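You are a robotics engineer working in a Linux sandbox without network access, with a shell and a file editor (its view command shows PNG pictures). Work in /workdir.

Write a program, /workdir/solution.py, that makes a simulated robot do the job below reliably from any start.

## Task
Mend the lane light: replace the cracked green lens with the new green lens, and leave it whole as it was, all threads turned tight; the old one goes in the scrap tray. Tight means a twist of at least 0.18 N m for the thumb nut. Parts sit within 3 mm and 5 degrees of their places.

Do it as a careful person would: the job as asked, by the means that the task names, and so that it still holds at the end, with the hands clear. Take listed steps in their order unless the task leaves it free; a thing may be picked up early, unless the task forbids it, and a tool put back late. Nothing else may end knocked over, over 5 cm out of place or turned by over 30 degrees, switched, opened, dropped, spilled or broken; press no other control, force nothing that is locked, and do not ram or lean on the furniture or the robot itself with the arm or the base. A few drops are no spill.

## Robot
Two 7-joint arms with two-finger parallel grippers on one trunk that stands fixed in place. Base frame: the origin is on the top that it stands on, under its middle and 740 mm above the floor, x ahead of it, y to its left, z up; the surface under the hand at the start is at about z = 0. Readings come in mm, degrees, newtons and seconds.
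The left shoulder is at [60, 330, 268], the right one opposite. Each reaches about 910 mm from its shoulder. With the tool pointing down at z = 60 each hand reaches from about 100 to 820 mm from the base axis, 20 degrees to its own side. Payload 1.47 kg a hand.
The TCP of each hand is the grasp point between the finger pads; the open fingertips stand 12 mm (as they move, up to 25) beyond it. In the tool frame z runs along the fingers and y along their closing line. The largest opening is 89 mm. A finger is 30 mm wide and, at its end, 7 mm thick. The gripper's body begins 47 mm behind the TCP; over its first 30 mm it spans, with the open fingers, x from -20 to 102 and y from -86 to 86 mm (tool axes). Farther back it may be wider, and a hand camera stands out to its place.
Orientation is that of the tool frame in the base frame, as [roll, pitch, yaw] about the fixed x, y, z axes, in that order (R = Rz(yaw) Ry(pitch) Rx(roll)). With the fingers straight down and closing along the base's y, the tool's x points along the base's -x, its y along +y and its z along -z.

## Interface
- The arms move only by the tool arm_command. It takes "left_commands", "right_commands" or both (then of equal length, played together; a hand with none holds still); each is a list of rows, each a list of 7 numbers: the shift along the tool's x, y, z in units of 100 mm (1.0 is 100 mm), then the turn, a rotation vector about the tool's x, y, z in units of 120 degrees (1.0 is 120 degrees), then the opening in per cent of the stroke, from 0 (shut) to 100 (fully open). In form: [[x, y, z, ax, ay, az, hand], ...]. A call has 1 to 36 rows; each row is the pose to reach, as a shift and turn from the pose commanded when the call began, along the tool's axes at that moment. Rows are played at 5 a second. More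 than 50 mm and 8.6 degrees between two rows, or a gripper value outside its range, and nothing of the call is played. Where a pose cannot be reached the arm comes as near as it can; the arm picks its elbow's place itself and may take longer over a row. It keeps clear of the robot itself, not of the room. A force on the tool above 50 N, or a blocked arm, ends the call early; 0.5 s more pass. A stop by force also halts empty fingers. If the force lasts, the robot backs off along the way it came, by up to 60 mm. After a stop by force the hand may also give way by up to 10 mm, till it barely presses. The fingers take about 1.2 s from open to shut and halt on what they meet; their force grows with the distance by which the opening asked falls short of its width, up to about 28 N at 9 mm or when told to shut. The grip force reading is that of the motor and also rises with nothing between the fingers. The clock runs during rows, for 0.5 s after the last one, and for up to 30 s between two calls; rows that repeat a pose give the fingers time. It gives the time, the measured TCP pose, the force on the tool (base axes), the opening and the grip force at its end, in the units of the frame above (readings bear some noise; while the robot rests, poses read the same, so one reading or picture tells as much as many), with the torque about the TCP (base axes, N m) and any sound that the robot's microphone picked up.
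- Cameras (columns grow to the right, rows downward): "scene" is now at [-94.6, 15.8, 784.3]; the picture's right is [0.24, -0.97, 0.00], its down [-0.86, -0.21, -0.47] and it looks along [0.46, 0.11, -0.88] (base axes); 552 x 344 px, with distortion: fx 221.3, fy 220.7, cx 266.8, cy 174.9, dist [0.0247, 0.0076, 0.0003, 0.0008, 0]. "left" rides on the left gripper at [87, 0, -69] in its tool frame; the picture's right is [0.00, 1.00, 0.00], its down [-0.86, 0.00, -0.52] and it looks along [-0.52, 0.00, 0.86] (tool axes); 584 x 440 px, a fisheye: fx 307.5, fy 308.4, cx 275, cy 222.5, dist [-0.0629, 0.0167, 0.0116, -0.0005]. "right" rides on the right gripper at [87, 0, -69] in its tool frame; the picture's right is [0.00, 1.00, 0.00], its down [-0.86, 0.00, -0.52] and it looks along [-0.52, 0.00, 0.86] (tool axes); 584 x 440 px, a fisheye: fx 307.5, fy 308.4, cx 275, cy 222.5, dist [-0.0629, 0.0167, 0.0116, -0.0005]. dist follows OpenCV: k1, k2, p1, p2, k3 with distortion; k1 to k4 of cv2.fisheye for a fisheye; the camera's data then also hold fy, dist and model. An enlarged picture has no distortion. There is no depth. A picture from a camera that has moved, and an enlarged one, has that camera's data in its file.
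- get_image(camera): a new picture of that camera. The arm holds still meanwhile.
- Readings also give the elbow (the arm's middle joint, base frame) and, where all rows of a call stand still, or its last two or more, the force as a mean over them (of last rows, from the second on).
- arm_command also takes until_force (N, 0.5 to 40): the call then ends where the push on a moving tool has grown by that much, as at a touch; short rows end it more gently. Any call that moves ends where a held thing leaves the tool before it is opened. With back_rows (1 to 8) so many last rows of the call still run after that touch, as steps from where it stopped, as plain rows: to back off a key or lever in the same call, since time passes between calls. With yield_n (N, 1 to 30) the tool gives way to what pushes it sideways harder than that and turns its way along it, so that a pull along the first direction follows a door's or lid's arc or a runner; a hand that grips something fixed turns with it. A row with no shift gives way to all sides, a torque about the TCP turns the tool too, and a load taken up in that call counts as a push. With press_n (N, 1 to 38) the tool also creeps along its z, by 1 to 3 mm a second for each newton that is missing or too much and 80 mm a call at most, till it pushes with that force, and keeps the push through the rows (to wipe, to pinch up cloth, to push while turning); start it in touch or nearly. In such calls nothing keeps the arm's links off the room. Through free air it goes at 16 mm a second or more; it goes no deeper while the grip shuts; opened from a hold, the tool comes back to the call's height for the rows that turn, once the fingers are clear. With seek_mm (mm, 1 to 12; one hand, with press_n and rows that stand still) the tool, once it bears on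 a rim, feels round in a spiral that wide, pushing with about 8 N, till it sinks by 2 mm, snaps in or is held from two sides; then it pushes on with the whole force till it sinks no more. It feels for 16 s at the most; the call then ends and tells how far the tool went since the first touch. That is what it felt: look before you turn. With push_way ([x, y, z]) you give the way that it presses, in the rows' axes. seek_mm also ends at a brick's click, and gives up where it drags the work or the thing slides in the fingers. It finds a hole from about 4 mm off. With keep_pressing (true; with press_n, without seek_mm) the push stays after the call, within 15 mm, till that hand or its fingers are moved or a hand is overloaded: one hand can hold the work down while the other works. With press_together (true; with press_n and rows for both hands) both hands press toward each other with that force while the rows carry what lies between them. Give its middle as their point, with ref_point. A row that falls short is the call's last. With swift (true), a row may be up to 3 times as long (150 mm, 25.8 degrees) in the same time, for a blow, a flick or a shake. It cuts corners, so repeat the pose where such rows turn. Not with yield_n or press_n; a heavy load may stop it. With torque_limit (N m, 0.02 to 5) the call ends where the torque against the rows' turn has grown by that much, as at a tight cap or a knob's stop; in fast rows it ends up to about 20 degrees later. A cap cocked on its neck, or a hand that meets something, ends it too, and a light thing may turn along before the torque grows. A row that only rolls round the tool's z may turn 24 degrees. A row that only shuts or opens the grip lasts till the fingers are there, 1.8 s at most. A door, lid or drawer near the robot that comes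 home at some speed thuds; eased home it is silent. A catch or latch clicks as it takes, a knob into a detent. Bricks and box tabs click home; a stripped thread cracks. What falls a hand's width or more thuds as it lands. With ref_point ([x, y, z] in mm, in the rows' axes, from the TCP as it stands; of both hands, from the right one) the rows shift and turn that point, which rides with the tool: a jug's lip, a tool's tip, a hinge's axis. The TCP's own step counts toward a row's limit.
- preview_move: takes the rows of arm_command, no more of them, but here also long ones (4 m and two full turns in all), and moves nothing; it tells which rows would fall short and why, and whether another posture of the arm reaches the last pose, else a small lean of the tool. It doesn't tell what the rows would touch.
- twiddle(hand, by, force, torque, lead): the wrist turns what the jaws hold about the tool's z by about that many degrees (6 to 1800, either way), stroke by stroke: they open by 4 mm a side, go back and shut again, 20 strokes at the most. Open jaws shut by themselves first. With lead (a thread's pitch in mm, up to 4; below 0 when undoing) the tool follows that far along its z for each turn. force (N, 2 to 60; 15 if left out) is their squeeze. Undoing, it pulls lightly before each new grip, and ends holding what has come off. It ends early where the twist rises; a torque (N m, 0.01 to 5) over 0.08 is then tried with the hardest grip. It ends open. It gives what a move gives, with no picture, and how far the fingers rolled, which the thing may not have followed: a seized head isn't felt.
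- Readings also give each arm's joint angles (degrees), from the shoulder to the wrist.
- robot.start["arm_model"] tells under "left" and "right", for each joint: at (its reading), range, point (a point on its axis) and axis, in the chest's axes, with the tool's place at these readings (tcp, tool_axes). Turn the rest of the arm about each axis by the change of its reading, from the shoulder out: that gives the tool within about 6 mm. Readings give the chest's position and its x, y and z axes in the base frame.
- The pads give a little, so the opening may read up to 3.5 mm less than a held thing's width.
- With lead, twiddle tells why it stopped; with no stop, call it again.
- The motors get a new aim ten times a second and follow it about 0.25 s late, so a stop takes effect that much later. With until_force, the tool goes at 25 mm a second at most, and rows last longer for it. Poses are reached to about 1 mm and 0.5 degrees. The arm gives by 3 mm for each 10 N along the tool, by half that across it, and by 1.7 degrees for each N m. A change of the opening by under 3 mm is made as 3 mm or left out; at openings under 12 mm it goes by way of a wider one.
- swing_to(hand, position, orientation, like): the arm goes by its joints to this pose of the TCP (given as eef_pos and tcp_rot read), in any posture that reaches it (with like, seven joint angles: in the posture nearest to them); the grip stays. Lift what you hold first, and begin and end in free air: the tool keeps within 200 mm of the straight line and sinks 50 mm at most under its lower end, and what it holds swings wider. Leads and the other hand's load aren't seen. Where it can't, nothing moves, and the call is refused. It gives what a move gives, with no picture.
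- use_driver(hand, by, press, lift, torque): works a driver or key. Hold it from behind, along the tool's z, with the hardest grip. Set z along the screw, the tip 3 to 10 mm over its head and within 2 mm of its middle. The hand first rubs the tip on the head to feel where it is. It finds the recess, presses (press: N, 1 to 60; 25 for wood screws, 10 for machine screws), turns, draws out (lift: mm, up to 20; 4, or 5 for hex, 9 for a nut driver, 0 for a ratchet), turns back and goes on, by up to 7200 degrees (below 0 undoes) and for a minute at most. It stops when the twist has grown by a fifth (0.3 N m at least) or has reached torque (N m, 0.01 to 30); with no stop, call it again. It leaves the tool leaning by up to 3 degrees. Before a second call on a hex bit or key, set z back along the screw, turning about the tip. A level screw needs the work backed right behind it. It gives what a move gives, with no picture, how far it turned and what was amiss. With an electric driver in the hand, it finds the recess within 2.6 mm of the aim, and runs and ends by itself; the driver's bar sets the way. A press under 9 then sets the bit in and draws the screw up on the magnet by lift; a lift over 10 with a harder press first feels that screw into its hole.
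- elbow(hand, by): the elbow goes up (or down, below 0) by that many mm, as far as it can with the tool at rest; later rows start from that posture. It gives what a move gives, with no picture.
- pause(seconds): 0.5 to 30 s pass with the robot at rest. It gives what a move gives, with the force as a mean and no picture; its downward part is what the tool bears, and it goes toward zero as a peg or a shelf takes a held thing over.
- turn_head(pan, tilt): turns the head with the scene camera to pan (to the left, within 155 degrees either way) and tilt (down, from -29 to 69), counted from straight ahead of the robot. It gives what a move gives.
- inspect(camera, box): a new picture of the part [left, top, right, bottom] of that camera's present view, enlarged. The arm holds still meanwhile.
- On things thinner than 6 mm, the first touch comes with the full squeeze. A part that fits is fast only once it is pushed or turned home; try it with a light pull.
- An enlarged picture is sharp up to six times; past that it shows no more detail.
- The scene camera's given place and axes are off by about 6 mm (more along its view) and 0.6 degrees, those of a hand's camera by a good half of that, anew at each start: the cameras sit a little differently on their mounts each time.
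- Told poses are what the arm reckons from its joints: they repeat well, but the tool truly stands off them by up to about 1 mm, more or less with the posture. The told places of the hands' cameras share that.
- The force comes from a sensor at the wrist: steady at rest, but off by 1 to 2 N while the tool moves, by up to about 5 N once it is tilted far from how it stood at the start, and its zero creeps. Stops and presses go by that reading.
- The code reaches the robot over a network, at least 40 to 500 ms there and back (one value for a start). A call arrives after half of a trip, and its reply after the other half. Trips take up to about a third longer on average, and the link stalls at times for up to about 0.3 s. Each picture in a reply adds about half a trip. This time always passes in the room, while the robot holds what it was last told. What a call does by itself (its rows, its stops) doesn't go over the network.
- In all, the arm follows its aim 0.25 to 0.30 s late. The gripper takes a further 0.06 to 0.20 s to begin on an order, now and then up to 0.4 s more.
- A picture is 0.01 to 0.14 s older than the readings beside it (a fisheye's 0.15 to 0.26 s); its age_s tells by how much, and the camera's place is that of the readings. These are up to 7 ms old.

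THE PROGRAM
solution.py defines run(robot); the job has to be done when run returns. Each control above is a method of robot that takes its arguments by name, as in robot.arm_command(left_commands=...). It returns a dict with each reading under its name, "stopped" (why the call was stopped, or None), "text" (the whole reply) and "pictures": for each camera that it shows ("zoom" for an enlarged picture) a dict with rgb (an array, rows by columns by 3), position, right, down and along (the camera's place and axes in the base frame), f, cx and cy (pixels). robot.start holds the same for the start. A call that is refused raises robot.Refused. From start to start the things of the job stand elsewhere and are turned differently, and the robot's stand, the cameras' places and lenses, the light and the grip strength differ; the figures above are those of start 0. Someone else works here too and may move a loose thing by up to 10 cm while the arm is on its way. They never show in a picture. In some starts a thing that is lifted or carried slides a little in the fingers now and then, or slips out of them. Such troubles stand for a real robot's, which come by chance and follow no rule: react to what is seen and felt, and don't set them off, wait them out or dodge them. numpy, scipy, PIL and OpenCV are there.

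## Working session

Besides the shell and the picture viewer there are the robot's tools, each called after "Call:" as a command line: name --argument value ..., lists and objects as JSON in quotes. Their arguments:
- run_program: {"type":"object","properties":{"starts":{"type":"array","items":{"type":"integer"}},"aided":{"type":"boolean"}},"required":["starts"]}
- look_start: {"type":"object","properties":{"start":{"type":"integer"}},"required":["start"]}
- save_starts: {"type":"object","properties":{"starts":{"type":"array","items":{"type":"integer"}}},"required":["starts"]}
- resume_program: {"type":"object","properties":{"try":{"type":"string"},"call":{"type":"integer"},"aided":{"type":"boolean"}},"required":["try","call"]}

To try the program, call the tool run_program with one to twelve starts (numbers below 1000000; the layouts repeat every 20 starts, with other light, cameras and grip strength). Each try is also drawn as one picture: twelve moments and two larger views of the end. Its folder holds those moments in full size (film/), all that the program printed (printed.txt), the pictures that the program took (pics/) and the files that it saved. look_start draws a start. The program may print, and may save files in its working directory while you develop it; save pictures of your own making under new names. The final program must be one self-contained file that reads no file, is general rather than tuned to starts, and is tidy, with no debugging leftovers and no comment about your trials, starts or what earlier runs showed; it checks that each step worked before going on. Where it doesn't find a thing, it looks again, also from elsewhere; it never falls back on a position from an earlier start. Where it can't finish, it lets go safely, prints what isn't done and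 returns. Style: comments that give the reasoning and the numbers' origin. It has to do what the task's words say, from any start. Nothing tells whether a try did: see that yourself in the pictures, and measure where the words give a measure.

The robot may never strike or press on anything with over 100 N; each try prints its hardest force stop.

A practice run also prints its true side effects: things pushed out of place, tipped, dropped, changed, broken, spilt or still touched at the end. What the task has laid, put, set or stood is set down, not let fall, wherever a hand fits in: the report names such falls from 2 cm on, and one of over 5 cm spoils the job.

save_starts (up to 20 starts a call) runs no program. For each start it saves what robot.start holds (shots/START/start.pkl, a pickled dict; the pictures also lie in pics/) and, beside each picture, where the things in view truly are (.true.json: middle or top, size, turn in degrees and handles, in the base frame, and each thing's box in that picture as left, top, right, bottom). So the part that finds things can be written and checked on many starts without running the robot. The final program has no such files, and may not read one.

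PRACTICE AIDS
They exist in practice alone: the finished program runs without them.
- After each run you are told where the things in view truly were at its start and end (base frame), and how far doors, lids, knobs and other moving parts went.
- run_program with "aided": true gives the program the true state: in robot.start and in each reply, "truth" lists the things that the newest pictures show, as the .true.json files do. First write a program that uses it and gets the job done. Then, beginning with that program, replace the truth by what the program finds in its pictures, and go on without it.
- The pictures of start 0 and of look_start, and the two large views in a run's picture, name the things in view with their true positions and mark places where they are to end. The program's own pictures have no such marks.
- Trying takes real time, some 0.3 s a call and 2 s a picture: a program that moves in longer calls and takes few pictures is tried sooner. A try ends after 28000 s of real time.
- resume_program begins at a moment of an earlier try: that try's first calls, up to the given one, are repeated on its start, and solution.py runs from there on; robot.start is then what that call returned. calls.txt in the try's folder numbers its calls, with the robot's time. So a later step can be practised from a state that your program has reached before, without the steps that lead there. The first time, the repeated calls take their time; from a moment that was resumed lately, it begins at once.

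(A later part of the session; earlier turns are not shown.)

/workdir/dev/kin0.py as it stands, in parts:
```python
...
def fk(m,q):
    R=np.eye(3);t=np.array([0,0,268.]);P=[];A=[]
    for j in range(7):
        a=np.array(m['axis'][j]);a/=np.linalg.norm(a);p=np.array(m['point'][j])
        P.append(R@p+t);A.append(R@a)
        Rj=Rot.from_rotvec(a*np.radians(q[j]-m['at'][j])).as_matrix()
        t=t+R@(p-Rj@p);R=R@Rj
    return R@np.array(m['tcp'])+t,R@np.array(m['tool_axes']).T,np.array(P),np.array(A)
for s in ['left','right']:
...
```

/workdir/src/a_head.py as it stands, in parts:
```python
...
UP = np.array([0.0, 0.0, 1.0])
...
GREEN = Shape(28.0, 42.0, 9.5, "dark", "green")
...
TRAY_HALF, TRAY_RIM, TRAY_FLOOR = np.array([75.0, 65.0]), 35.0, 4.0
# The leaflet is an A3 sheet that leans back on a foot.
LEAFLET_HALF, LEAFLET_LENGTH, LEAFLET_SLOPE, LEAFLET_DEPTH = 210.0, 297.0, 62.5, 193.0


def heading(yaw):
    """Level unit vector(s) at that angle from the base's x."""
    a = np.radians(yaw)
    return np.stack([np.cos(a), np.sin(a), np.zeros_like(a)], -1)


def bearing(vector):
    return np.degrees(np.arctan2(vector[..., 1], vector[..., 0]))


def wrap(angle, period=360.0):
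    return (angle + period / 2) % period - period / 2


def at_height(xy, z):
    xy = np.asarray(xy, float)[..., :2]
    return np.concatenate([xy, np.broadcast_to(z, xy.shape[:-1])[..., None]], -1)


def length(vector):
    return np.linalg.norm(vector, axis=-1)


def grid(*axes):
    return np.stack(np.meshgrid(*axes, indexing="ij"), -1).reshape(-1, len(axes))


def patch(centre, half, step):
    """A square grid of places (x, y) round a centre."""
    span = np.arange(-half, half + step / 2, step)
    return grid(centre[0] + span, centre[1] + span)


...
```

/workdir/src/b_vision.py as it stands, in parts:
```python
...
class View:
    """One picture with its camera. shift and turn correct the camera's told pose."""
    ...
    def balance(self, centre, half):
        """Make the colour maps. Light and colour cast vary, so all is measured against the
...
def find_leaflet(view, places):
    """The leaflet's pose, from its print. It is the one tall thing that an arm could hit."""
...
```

View /workdir/dev/v.png

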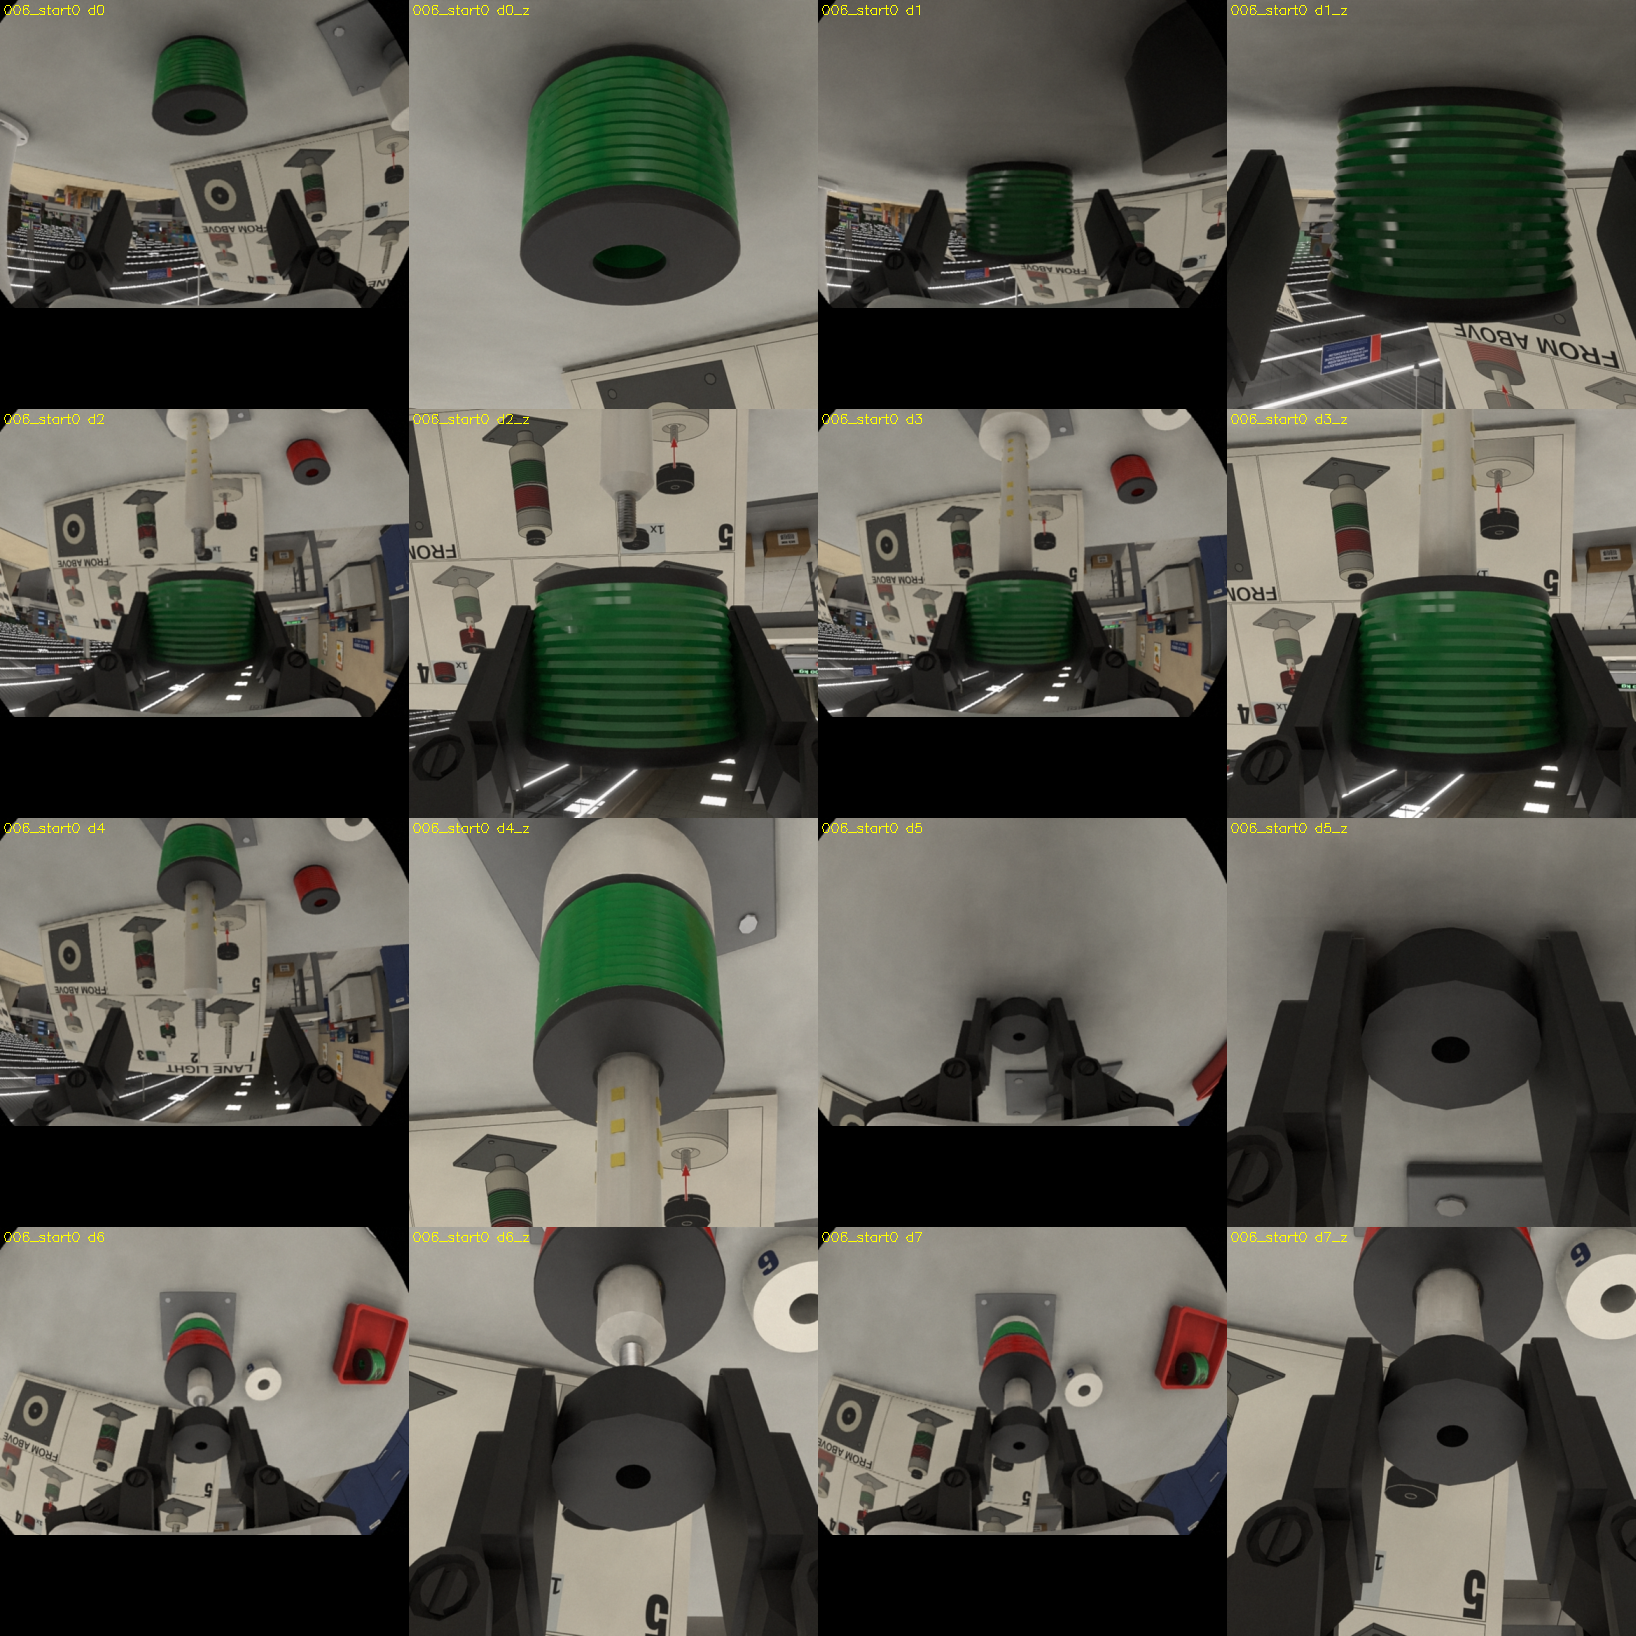

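```bash
cd /workdir && python - <<'E'
import pickle
d=pickle.load(open('shots/0/start.pkl','rb'))
print(d['arm_model']['right']['range'],d['arm_model']['left']['range'],list(d.keys()))
E
cat > src/c_plan.py <<'E'


# ---------------------------------------------------------------------------------------------
# Planning. A hand always comes straight down on its work and leaves straight up, so a plan is
# just a yaw for the hand at which the arm reaches well and nothing is in its way.
# ---------------------------------------------------------------------------------------------

def hand_turn(yaw, lean=0.0):
    """Tool axes: fingers down, camera toward yaw, the wrist tipped over to that side by lean."""
    angles = np.stack(np.broadcast_arrays(yaw, 180.0, -lean), -1)
    return Rotation.from_euler("ZXY", angles, degrees=True).as_matrix()


@dataclass(frozen=True, eq=False)
class Hold:
    """How the hand holds a part: its lean, and the point the part rests on, in tool axes."""
    lean: float
    foot: np.ndarray

    @classmethod
    def at(cls, rise, lean=0.0, back=0.0):
        """The fingers aim at the point rise above the foot; the TCP stays back from that."""
        return cls(lean, hand_turn(0.0, lean).T @ (-rise * UP) + back * UP)

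    def pose(self, foot, yaw):
        turn = hand_turn(yaw, self.lean)
        return foot - turn @ self.foot, turn


def hand_balls(gap):
    """The hand as balls (x, y, z, radius) in tool axes."""
    half = gap / 2
    paired = np.array([(9, half + 4, 10, 7), (-9, half + 4, 10, 7), (0, half + 8, -12, 14),
                       (0, half + 28, -45, 18), (0, 20, -85, 36), (0, 18, -120, 36)])
    wrist = [(0, 0, -160, 42), (0, 0, -205, 42), (0, 0, -247, 48)]
    plug_and_camera = [(-38, 0, -100, 20), (60, 0, -115, 20), (96, 0, -84, 26)]
    return np.vstack([paired, paired * (1, -1, 1, 1), wrist, plug_and_camera])


class Chain:
    """The kinematics of one arm, for many postures at once."""

    def __init__(self, model, chest):
        self.rest, self.range = np.array(model["at"], float), np.array(model["range"], float)
        self.points, self.tcp = np.array(model["point"]) + chest, np.array(model["tcp"]) + chest
        self.axes = np.array(model["axis"]) / length(np.array(model["axis"]))[:, None]
        self.tool = np.array(model["tool_axes"]).T
        self.shoulder = self.points[0]
        # Keep off the stretched elbow (23 deg), the folded one and the straight wrist (0 deg).
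        self.range[3] = 35.0, 185.0
        self.range[5, 0] = 8.0

    def forward(self, joints):
        """TCP, tool axes, and each joint's point and axis."""
        turn, shift = np.tile(np.eye(3), (len(joints), 1, 1)), 0.0
        points, axes = [], []
        for point, axis, angle in zip(self.points, self.axes, np.radians(joints - self.rest).T):
            points.append(turn @ point + shift)
            axes.append(turn @ axis)
            turn = turn @ Rotation.from_rotvec(angle[:, None] * axis).as_matrix()
            shift = points[-1] - turn @ point
        return turn @ self.tcp + shift, turn @ self.tool, np.stack(points, 1), np.stack(axes, 1)

    def inverse(self, tcp, turn):
        """Elbow-up joints (the third at 0) for these poses, and the degrees they have to spare."""
        joints = np.tile([0.0, -10.0, 0.0, 120.0, 0.0, 70.0, 0.0], (len(tcp), 1))
        joints[:, 0] = self.axes[0, 2] * bearing(tcp - 247 * turn[:, :, 2] - self.shoulder)
        _, now, _, axes = self.forward(joints)
        joints[:, 6] = axes[:, 6, 2] * (bearing(turn[:, :, 1]) - bearing(now[:, :, 1]))
        for _ in range(14):     # damped Newton steps; 300 mm weigh as much as one radian
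            at, now, points, axes = self.forward(joints)
            miss = np.hstack([(tcp - at) / 300, np.cross(now, turn, axis=1).sum(2) / 2])
            rates = np.concatenate([np.cross(axes, at[:, None] - points) / 300, axes], -1)
            rates[:, 2] = 0.0
            step = np.linalg.solve(rates @ rates.transpose(0, 2, 1) + 1e-3 * np.eye(7),
                                   rates @ miss[..., None])[..., 0]
            joints += np.degrees(step / np.maximum(1.0, length(step) / 0.6)[:, None])
        joints[:, [0, 4, 6]] = wrap(joints[:, [0, 4, 6]])
        spare = np.minimum(joints - self.range[:, 0], self.range[:, 1] - joints).min(1)
        return joints, np.where(length(miss) < 0.005, spare, -99.0)

    def balls(self, joints, gap):
        """Centres and radii of balls that cover the hand and the forearm."""
        tcp, turn, points, _ = self.forward(joints)
        hand = hand_balls(gap)
        forearm = np.linspace(points[:, 4], points[:, 3], 7, axis=1)[:, :4]
        centres = np.hstack([tcp[:, None] + hand[:, :3] @ turn.transpose(0, 2, 1), forearm])
        return centres, np.append(hand[:, 3], [50.0] * 4)


@dataclass(eq=False)
class Part:
    """A loose part: seat is the height of its foot on the post, foot the point it now rests on."""
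    name: str
    shape: Shape
    seat: float
    place: str = "post"         # or "table", "tray", "hand", "lost"
    foot: np.ndarray = None
    turned: float = 0.0         # about the upright, since the start


def local(pose, points):
    """Level coordinates of points in the frame (x, y, yaw)."""
    offset = points[..., :2] - pose[:2]
    return offset @ heading(pose[2])[:2], offset @ heading(pose[2] + 90)[:2]


class Room:
    """What stands on the table."""

    def __init__(self, shoulders, parts):
        self.shoulders, self.parts = shoulders, parts
        self.light = self.tray = self.leaflet = None

    def distance(self, points, but=()):
        """How far points are, at least, from everything but the things listed."""
        z = points[..., 2]
        pillars = [((0.0, 0.0), 80.0, 130.0), ((-25.0, 0.0), 65.0, 900.0)]      # the head's mast
        pillars += [(shoulder, 70.0, 330.0) for shoulder in self.shoulders]
        pillars += [(part.foot, part.shape.radius, part.foot[2] + part.shape.height)
                    for part in self.parts if part.place == "table" and part not in but]
        if self.light is not None and "post" not in but:
            pillars += [(self.light, 30.0, 190.0), (self.light, 68.0, 8.0)]
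        gaps = [np.maximum(length(points[..., :2] - xy[:2]) - radius, z - top)
                for xy, radius, top in pillars]
        if self.tray is not None:
            u, v = np.abs(local(self.tray, points))
            outside = np.maximum(u - TRAY_HALF[0], v - TRAY_HALF[1])
            wall = np.abs(outside + 4) - 4 if "tray" in but else outside
            gaps.append(np.maximum(wall, z - TRAY_RIM))
        if self.leaflet is not None:
            u, v = local(self.leaflet, points)
            slope = np.radians(LEAFLET_SLOPE)
            gaps.append(np.max([np.abs(u) - LEAFLET_HALF, z * np.cos(slope) - v * np.sin(slope),
                                v - LEAFLET_DEPTH, z - LEAFLET_LENGTH * np.sin(slope)], axis=0))
        return np.min(gaps, axis=0)

    def clearance(self, chain, joints, gap, but=()):
        """The free space round the hand and forearm in these postures."""
        centres, radii = chain.balls(joints, gap)
        # The robot keeps its wrist about 150 mm off the other arm, which rises from its shoulder.
        other = max(self.shoulders, key=lambda shoulder: length(shoulder - chain.shoulder))
        apart = length(centres[..., :2] - other[:2]) - 105.0
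        return (np.minimum(self.distance(centres, but), apart) - radii).min(-1)

    def ease(self, chain, hold, feet, yaws, gap, but=()):
        """How well the arm comes down on each foot at each yaw: below 0 not at all, from 1 on
        with 25 mm and 25 degrees to spare; beyond that, more only breaks ties."""
        feet = np.atleast_2d(feet)
        tcp, turn = hold.pose(np.repeat(feet, len(yaws), axis=0), np.tile(yaws, len(feet)))
        way = np.linspace(tcp, at_height(tcp, np.maximum(tcp[:, 2], CRUISE[0])), 3)
        joints, spare = chain.inverse(way.reshape(-1, 3), np.tile(turn, (3, 1, 1)))
        margins = np.stack([spare, self.clearance(chain, joints, gap, but)])
        margins = margins.reshape(2, 3, len(feet), len(yaws)).min(1) / 25
        least = margins.min(0)
        return np.minimum(least, 1.0) + (least > 0) * 0.05 * np.minimum(margins, 2.5).sum(0)

    def free_spots(self, but=()):
        """Places to stand a part on, the roomy ones near the light first. The table's edge is
        not known, but it is sure to span all that stands on it."""
        front = self.leaflet[:2] + np.outer([-1, 1], LEAFLET_HALF * heading(self.leaflet[2])[:2])
        stands = [self.light, self.tray[:2], *front, *(s[:2] for s in self.shoulders)]
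        hull = cv2.convexHull(np.array(stands, np.float32))
        spots = at_height([xy for xy in patch(self.light, 400, 25)
                           if cv2.pointPolygonTest(hull, tuple(xy), False) > 0], 0.0)
        room = np.minimum(self.distance(spots, but), 110.0)
        order = np.argsort(0.1 * length(spots[:, :2] - self.light) - room)
        return spots[order][room[order] > 50]
E
cat >> src/a_head.py <<'E'
E
python - <<'E'
s=open('/workdir/src/a_head.py').read()
s=s.replace('''62.5, 193.0
''','''62.5, 193.0

# Heights of the TCP for travel: a held part passes over the light, or over the leaflet too.
CRUISE = (260.0, 320.0, 390.0)
''')
open('/workdir/src/a_head.py','w').write(s)
E
cat > dev/t_plan.py <<'E'
import pickle,json,time,sys
exec(''.join(open('src/'+f).read() for f in ['a_head.py','b_vision.py','c_plan.py']))
np.set_printoptions(precision=2,suppress=True,linewidth=200)
for s in range(20):
    d=pickle.load(open(f'shots/{s}/start.pkl','rb'))
    T={x['name']:x for c in ['scene','left','right'] for x in json.load(open(f'shots/{s}/pics/000_{c}.true.json'))['things']}
    pos=lambda n:np.array(T[n].get('centre',T[n].get('top'))[:2])
    ch={k:Chain(d['arm_model'][k],np.array(d['chest position'])) for k in ('left','right')}
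    new=Part('new',GREEN,56,'table',at_height(pos('green lens'),0))
    room=Room([c.shoulder for c in ch.values()],[new]); room.light=pos('thumb nut'); room.tray=np.array([*pos('scrap tray'),T['scrap tray']['yaw']])
    if 'leaflet' in T: y=T['leaflet']['yaw']; room.leaflet=np.array([*(pos('leaflet')-96.5*heading(y+90)[:2]),y])
    else:
        v=View(d['pictures']['scene']).balance([280,0],250); room.leaflet=find_leaflet(v,grid(np.arange(0,800,4.),np.arange(-750,750,4.))[::3])[0]
    yaws=np.arange(0,360,10.); L=Hold.at(25,40,8); V=Hold.at(28)
    t0=time.time(); out=''
    for k,c in ch.items():
        out+=' | '+k[0]
        for n,h,f,g,but in [('postV',V,at_height(room.light,140),80,['post']),('postL',L,at_height(room.light,56),80,['post']),('newL',L,new.foot,80,[new]),('trayL',L,at_height(room.tray,4),68,['tray'])]:
            e=room.ease(c,h,f,yaws,g,but)[0]; out+=f' {n} {e.max():.2f}@{yaws[e.argmax()]:.0f}({(e>0.3).sum()})'
    sp=room.free_spots()
    print(s,out,len(sp),sp[0][:2],round(time.time()-t0,2))
E
python dev/t_plan.py
```

```text
[[-175.0, 175.0], [-116.0, 118.0], [-175.0, 175.0], [-3.0, 181.0], [-175.0, 175.0], [-95.0, 178.0], [-175.0, 175.0]] [[-175.0, 175.0], [-116.0, 118.0], [-175.0, 175.0], [-3.0, 181.0], [-175.0, 175.0], [-95.0, 178.0], [-175.0, 175.0]] ['stopped', 'text', 't', 'left_eef_pos', 'left_tcp_rot', 'left_contact_force', 'left_moment', 'left_finger_gap', 'left_grip_force', 'left_joint angles', 'left_elbow', 'right_eef_pos', 'right_tcp_rot', 'right_contact_force', 'right_moment', 'right_finger_gap', 'right_grip_force', 'right_joint angles', 'right_elbow', 'chest position', 'chest axes', 'head pan, tilt', 'pictures', 'arm_model']
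0  | l postV 1.21@180(35) postL 1.23@290(31) newL 1.14@280(17) trayL 0.56@0(9) | r postV 1.21@60(34) postL 1.25@120(32) newL 1.11@310(17) trayL 0.29@320(0) 157 [160. 130.] 0.05
1  | l postV 1.21@60(34) postL 1.18@50(27) newL 0.88@260(6) trayL 0.56@0(9) | r postV 1.21@0(34) postL 1.21@100(25) newL 0.48@290(1) trayL 0.47@330(3) 182 [185. 105.] 0.05
2  | l postV 1.21@210(34) postL 1.18@260(27) newL 0.84@60(4) trayL 0.54@0(9) | r postV 1.19@40(34) postL 1.17@100(24) newL 0.86@60(4) trayL 0.53@330(6) 119 [ 235. -245.] 0.05
3  | l postV 1.22@350(34) postL 1.20@20(32) newL 0.61@230(2) trayL 0.56@0(9) | r postV 1.21@70(34) postL 1.25@80(31) newL 1.15@290(7) trayL 0.51@330(6) 198 [ 160. -170.] 0.05
4  | l postV 1.20@100(34) postL 1.25@290(30) newL 1.24@40(23) trayL 0.53@320(6) | r postV 1.22@150(35) postL 1.23@330(24) newL 0.85@300(5) trayL 0.44@340(3) 64 [150. 152.] 0.05
5  | l postV 1.22@340(34) postL 1.17@10(17) newL 0.21@10(0) trayL 0.53@0(9) | r postV 1.09@10(34) postL 1.18@50(19) newL 0.27@50(0) trayL 0.55@0(8) 54 [ 185. -445.] 0.05
6  | l postV 1.21@60(34) postL 1.18@30(26) newL 0.58@30(3) trayL 0.54@0(9) | r postV 1.19@100(34) postL 1.21@40(23) newL 0.71@140(6) trayL 0.53@330(6) 95 [ 210. -245.] 0.05
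7  | l postV 1.21@0(35) postL 1.21@250(22) newL 0.53@250(2) trayL 0.56@0(9) | r postV 1.21@180(34) postL 1.21@120(23) newL 0.35@110(1) trayL 0.29@320(0) 158 [ 210. -120.] 0.05
8  | l postV 1.22@180(34) postL 1.22@250(32) newL 1.11@170(3) trayL 0.56@0(9) | r postV 1.21@70(34) postL 1.25@60(31) newL 1.13@260(9) trayL 0.51@330(6) 174 [ 160. -170.] 0.05
9  | l postV 1.22@180(34) postL 1.21@230(32) newL 0.68@200(7) trayL 0.56@0(9) | r postV 1.21@0(34) postL 1.25@70(31) newL 1.14@290(10) trayL 0.51@330(6) 174 [ 210. -220.] 0.05
10  | l postV 1.22@0(34) postL 1.23@30(26) newL 0.35@40(1) trayL 0.57@0(11) | r postV 1.19@100(35) postL 1.25@40(29) newL 1.22@330(18) trayL 0.54@180(9) 194 [ 135. -145.] 0.05
11  | l postV 1.23@320(34) postL 1.17@60(17) newL 0.66@90(3) trayL 0.58@0(12) | r postV 1.17@290(34) postL 1.22@60(27) newL 0.88@100(11) trayL 0.53@330(13) 204 [ 360. -345.] 0.05
12  | l postV 1.21@190(34) postL 1.24@240(32) newL 1.11@230(12) trayL 0.56@0(9) | r postV 1.21@130(34) postL 1.25@100(31) newL 1.17@290(12) trayL 0.47@330(3) 192 [ 160. -120.] 0.05
13  | l postV 1.22@180(34) postL 1.24@20(26) newL 0.57@40(2) trayL 0.57@0(11) | r postV 1.19@340(35) postL 1.25@20(29) newL 1.21@300(17) trayL 0.54@180(9) 195 [ 135. -145.] 0.05
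14  | l postV 1.23@180(34) postL 1.22@30(17) newL 0.44@70(6) trayL 0.58@0(12) | r postV 1.17@320(34) postL 1.23@10(26) newL 0.70@110(8) trayL 0.53@330(13) 156 [ 260. -345.] 0.05
15  | l postV 1.21@190(35) postL 1.25@350(18) newL 1.11@40(5) trayL 0.52@0(8) | r postV 1.17@150(35) postL 1.24@60(22) newL 1.17@310(19) trayL 0.52@330(6) 100 [ 285. -220.] 0.05
16  | l postV 1.23@20(34) postL 1.18@50(17) newL 1.04@60(9) trayL 0.58@0(12) | r postV 1.17@170(34) postL 1.21@50(27) newL 1.06@60(20) trayL 0.53@330(13) 223 [ 360. -345.] 0.05
17  | l postV 1.21@330(35) postL 1.18@60(28) newL 0.64@280(4) trayL 0.54@0(9) | r postV 1.21@20(34) postL 1.25@80(29) newL 0.52@300(2) trayL 0.50@330(3) 117 [ 235. -270.] 0.05
18  | l postV 1.21@80(35) postL 1.24@20(31) newL 1.16@250(22) trayL 0.56@0(9) | r postV 1.21@290(34) postL 1.25@120(32) newL 1.15@290(20) trayL 0.29@320(0) 228 [160. 130.] 0.05
19  | l postV 1.22@60(34) postL 1.24@10(27) newL 0.72@40(2) trayL 0.55@0(9) | r postV 1.17@80(34) postL 1.24@50(26) newL 1.19@310(19) trayL 0.53@0(9) 128 [ 110. -170.] 0.05
```

```bash
cd /workdir && python - <<'E'
s=open('/workdir/src/c_plan.py').read()
s=s.replace('''        # Keep off the stretched elbow (23 deg), the folded one and the straight wrist (0 deg).
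        self.range[3] = 35.0, 185.0
        self.range[5, 0] = 8.0
''','''        self.range[3, 0] = 35.0     # the elbow is stretched at 23 degrees
''')
a=s.index('    def inverse'); b=s.index('    def balls')
s=s[:a]+'''    def inverse(self, tcp, turn, joints=None):
        """Joints for these poses, and the degrees they have to spare. Like the robot's own
        control, it changes the joints it starts from (else a plain elbow-up posture) least."""
        if joints is None:
            joints = np.tile([0.0, -10.0, 0.0, 120.0, 0.0, 70.0, 0.0], (len(tcp), 1))
            joints[:, 0] = self.axes[0, 2] * bearing(tcp - 247 * turn[:, :, 2] - self.shoulder)
            _, now, _, axes = self.forward(joints)
            joints[:, 6] = axes[:, 6, 2] * wrap(bearing(turn[:, :, 1]) - bearing(now[:, :, 1]))
        for _ in range(14):     # damped Newton steps; 300 mm weigh as much as one radian
            at, now, points, axes = self.forward(joints)
            miss = np.hstack([(tcp - at) / 300, np.cross(now, turn, axis=1).sum(2) / 2])
            rates = np.concatenate([np.cross(axes, at[:, None] - points) / 300, axes], -1)
            step = np.linalg.solve(rates @ rates.transpose(0, 2, 1) + 1e-3 * np.eye(7),
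                                   rates @ miss[..., None])[..., 0]
            joints = joints + np.degrees(step / np.maximum(1.0, length(step) / 0.3)[:, None])
        spare = np.minimum(joints - self.range[:, 0], self.range[:, 1] - joints).min(1)
        return joints, np.where(length(miss) < 0.005, spare, -99.0)

'''+s[b:]
a=s.index('        way = np.linspace'); b=s.index('        least = margins')
s=s[:a]+'''        joints, margins = None, []
        for at in np.linspace(at_height(tcp, np.maximum(tcp[:, 2], CRUISE[0])), tcp, 4):
            joints, spare = chain.inverse(at, turn, joints)
            margins.append([spare, self.clearance(chain, joints, gap, but)])
        margins = np.min(margins, axis=0).reshape(2, len(feet), len(yaws)) / 25
'''+s[b:]
open('/workdir/src/c_plan.py','w').write(s)
E
python dev/t_plan.py
```

```text
0  | l postV 1.21@330(35) postL 1.23@290(33) newL 1.14@280(19) trayL 0.55@0(9) | r postV 1.23@60(34) postL 1.25@120(34) newL 1.08@320(17) trayL 0.29@320(0) 157 [160. 130.] 0.12
1  | l postV 1.22@60(34) postL 1.19@50(29) newL 0.88@260(6) trayL 0.55@0(9) | r postV 1.21@350(34) postL 1.21@100(27) newL 0.47@290(2) trayL 0.54@210(4) 182 [185. 105.] 0.12
2  | l postV 1.23@210(34) postL 1.18@260(29) newL 0.84@60(4) trayL 0.53@0(9) | r postV 1.19@40(34) postL 1.16@100(22) newL 0.86@60(4) trayL 0.55@210(7) 119 [ 235. -245.] 0.12
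3  | l postV 1.24@350(34) postL 1.21@220(35) newL 0.57@230(2) trayL 0.55@0(9) | r postV 1.20@70(34) postL 1.25@80(31) newL 1.14@290(8) trayL 0.55@210(7) 198 [ 160. -170.] 0.12
4  | l postV 1.19@100(34) postL 1.25@310(28) newL 1.24@40(22) trayL 0.53@320(6) | r postV 1.25@0(35) postL 1.25@310(28) newL 0.86@300(5) trayL 0.43@340(3) 64 [150. 152.] 0.12
5  | l postV 1.24@340(34) postL 1.18@10(20) newL 0.21@10(0) trayL 0.52@0(8) | r postV 0.92@10(34) postL 1.17@50(19) newL 0.27@50(0) trayL 0.55@330(9) 54 [ 185. -445.] 0.12
6  | l postV 1.23@50(34) postL 1.19@30(28) newL 0.57@30(3) trayL 0.53@0(9) | r postV 1.19@100(34) postL 1.20@40(21) newL 0.72@140(6) trayL 0.55@210(7) 95 [ 210. -245.] 0.12
7  | l postV 1.21@180(35) postL 1.21@260(24) newL 0.52@250(2) trayL 0.55@0(9) | r postV 1.23@300(34) postL 1.21@120(25) newL 0.35@110(1) trayL 0.29@320(0) 158 [ 210. -120.] 0.12
8  | l postV 1.24@190(34) postL 1.23@50(35) newL 1.17@170(3) trayL 0.55@0(9) | r postV 1.20@70(34) postL 1.25@60(31) newL 1.12@280(11) trayL 0.55@210(7) 174 [ 160. -170.] 0.12
9  | l postV 1.24@190(34) postL 1.22@40(35) newL 0.68@200(7) trayL 0.55@0(9) | r postV 1.20@0(34) postL 1.25@70(31) newL 1.13@290(11) trayL 0.55@210(7) 174 [ 210. -220.] 0.12
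10  | l postV 1.25@0(34) postL 1.25@40(29) newL 0.33@40(1) trayL 0.56@0(10) | r postV 1.19@100(35) postL 1.25@40(27) newL 1.21@330(18) trayL 0.59@180(10) 194 [ 135. -145.] 0.12
11  | l postV 1.24@180(34) postL 1.24@160(21) newL 0.89@100(7) trayL 0.57@0(13) | r postV 1.16@290(34) postL 1.21@60(25) newL 0.89@100(11) trayL 0.58@180(14) 204 [ 360. -345.] 0.12
12  | l postV 1.22@190(34) postL 1.24@240(34) newL 1.11@230(12) trayL 0.55@0(9) | r postV 1.21@140(34) postL 1.25@100(33) newL 1.16@280(13) trayL 0.54@210(4) 192 [ 160. -120.] 0.12
13  | l postV 1.25@0(34) postL 1.25@30(29) newL 0.58@40(2) trayL 0.56@0(10) | r postV 1.19@340(35) postL 1.25@40(27) newL 1.20@300(18) trayL 0.59@180(10) 195 [ 135. -145.] 0.12
14  | l postV 1.24@310(34) postL 1.24@40(21) newL 0.69@120(11) trayL 0.57@0(13) | r postV 1.16@320(34) postL 1.23@10(24) newL 0.69@110(8) trayL 0.58@180(14) 156 [ 260. -345.] 0.12
15  | l postV 1.22@190(35) postL 1.25@350(21) newL 1.11@40(6) trayL 0.51@0(8) | r postV 1.17@150(35) postL 1.24@60(19) newL 1.16@310(19) trayL 0.54@330(6) 100 [ 285. -220.] 0.12
16  | l postV 1.24@200(34) postL 1.24@160(21) newL 1.07@60(12) trayL 0.57@0(13) | r postV 1.16@180(34) postL 1.20@50(25) newL 1.06@60(20) trayL 0.58@180(14) 223 [ 360. -345.] 0.12
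17  | l postV 1.21@330(35) postL 1.18@290(30) newL 0.64@280(4) trayL 0.53@0(9) | r postV 1.20@20(34) postL 1.25@80(29) newL 0.47@300(2) trayL 0.50@330(4) 117 [ 235. -270.] 0.12
18  | l postV 1.21@310(35) postL 1.23@20(33) newL 1.16@250(23) trayL 0.55@0(9) | r postV 1.23@300(34) postL 1.25@120(34) newL 1.14@300(21) trayL 0.29@320(0) 228 [160. 130.] 0.12
19  | l postV 1.25@0(34) postL 1.25@20(30) newL 0.65@40(2) trayL 0.54@0(9) | r postV 1.13@80(34) postL 1.23@50(24) newL 1.19@310(19) trayL 0.55@330(10) 128 [ 110. -170.] 0.12
```

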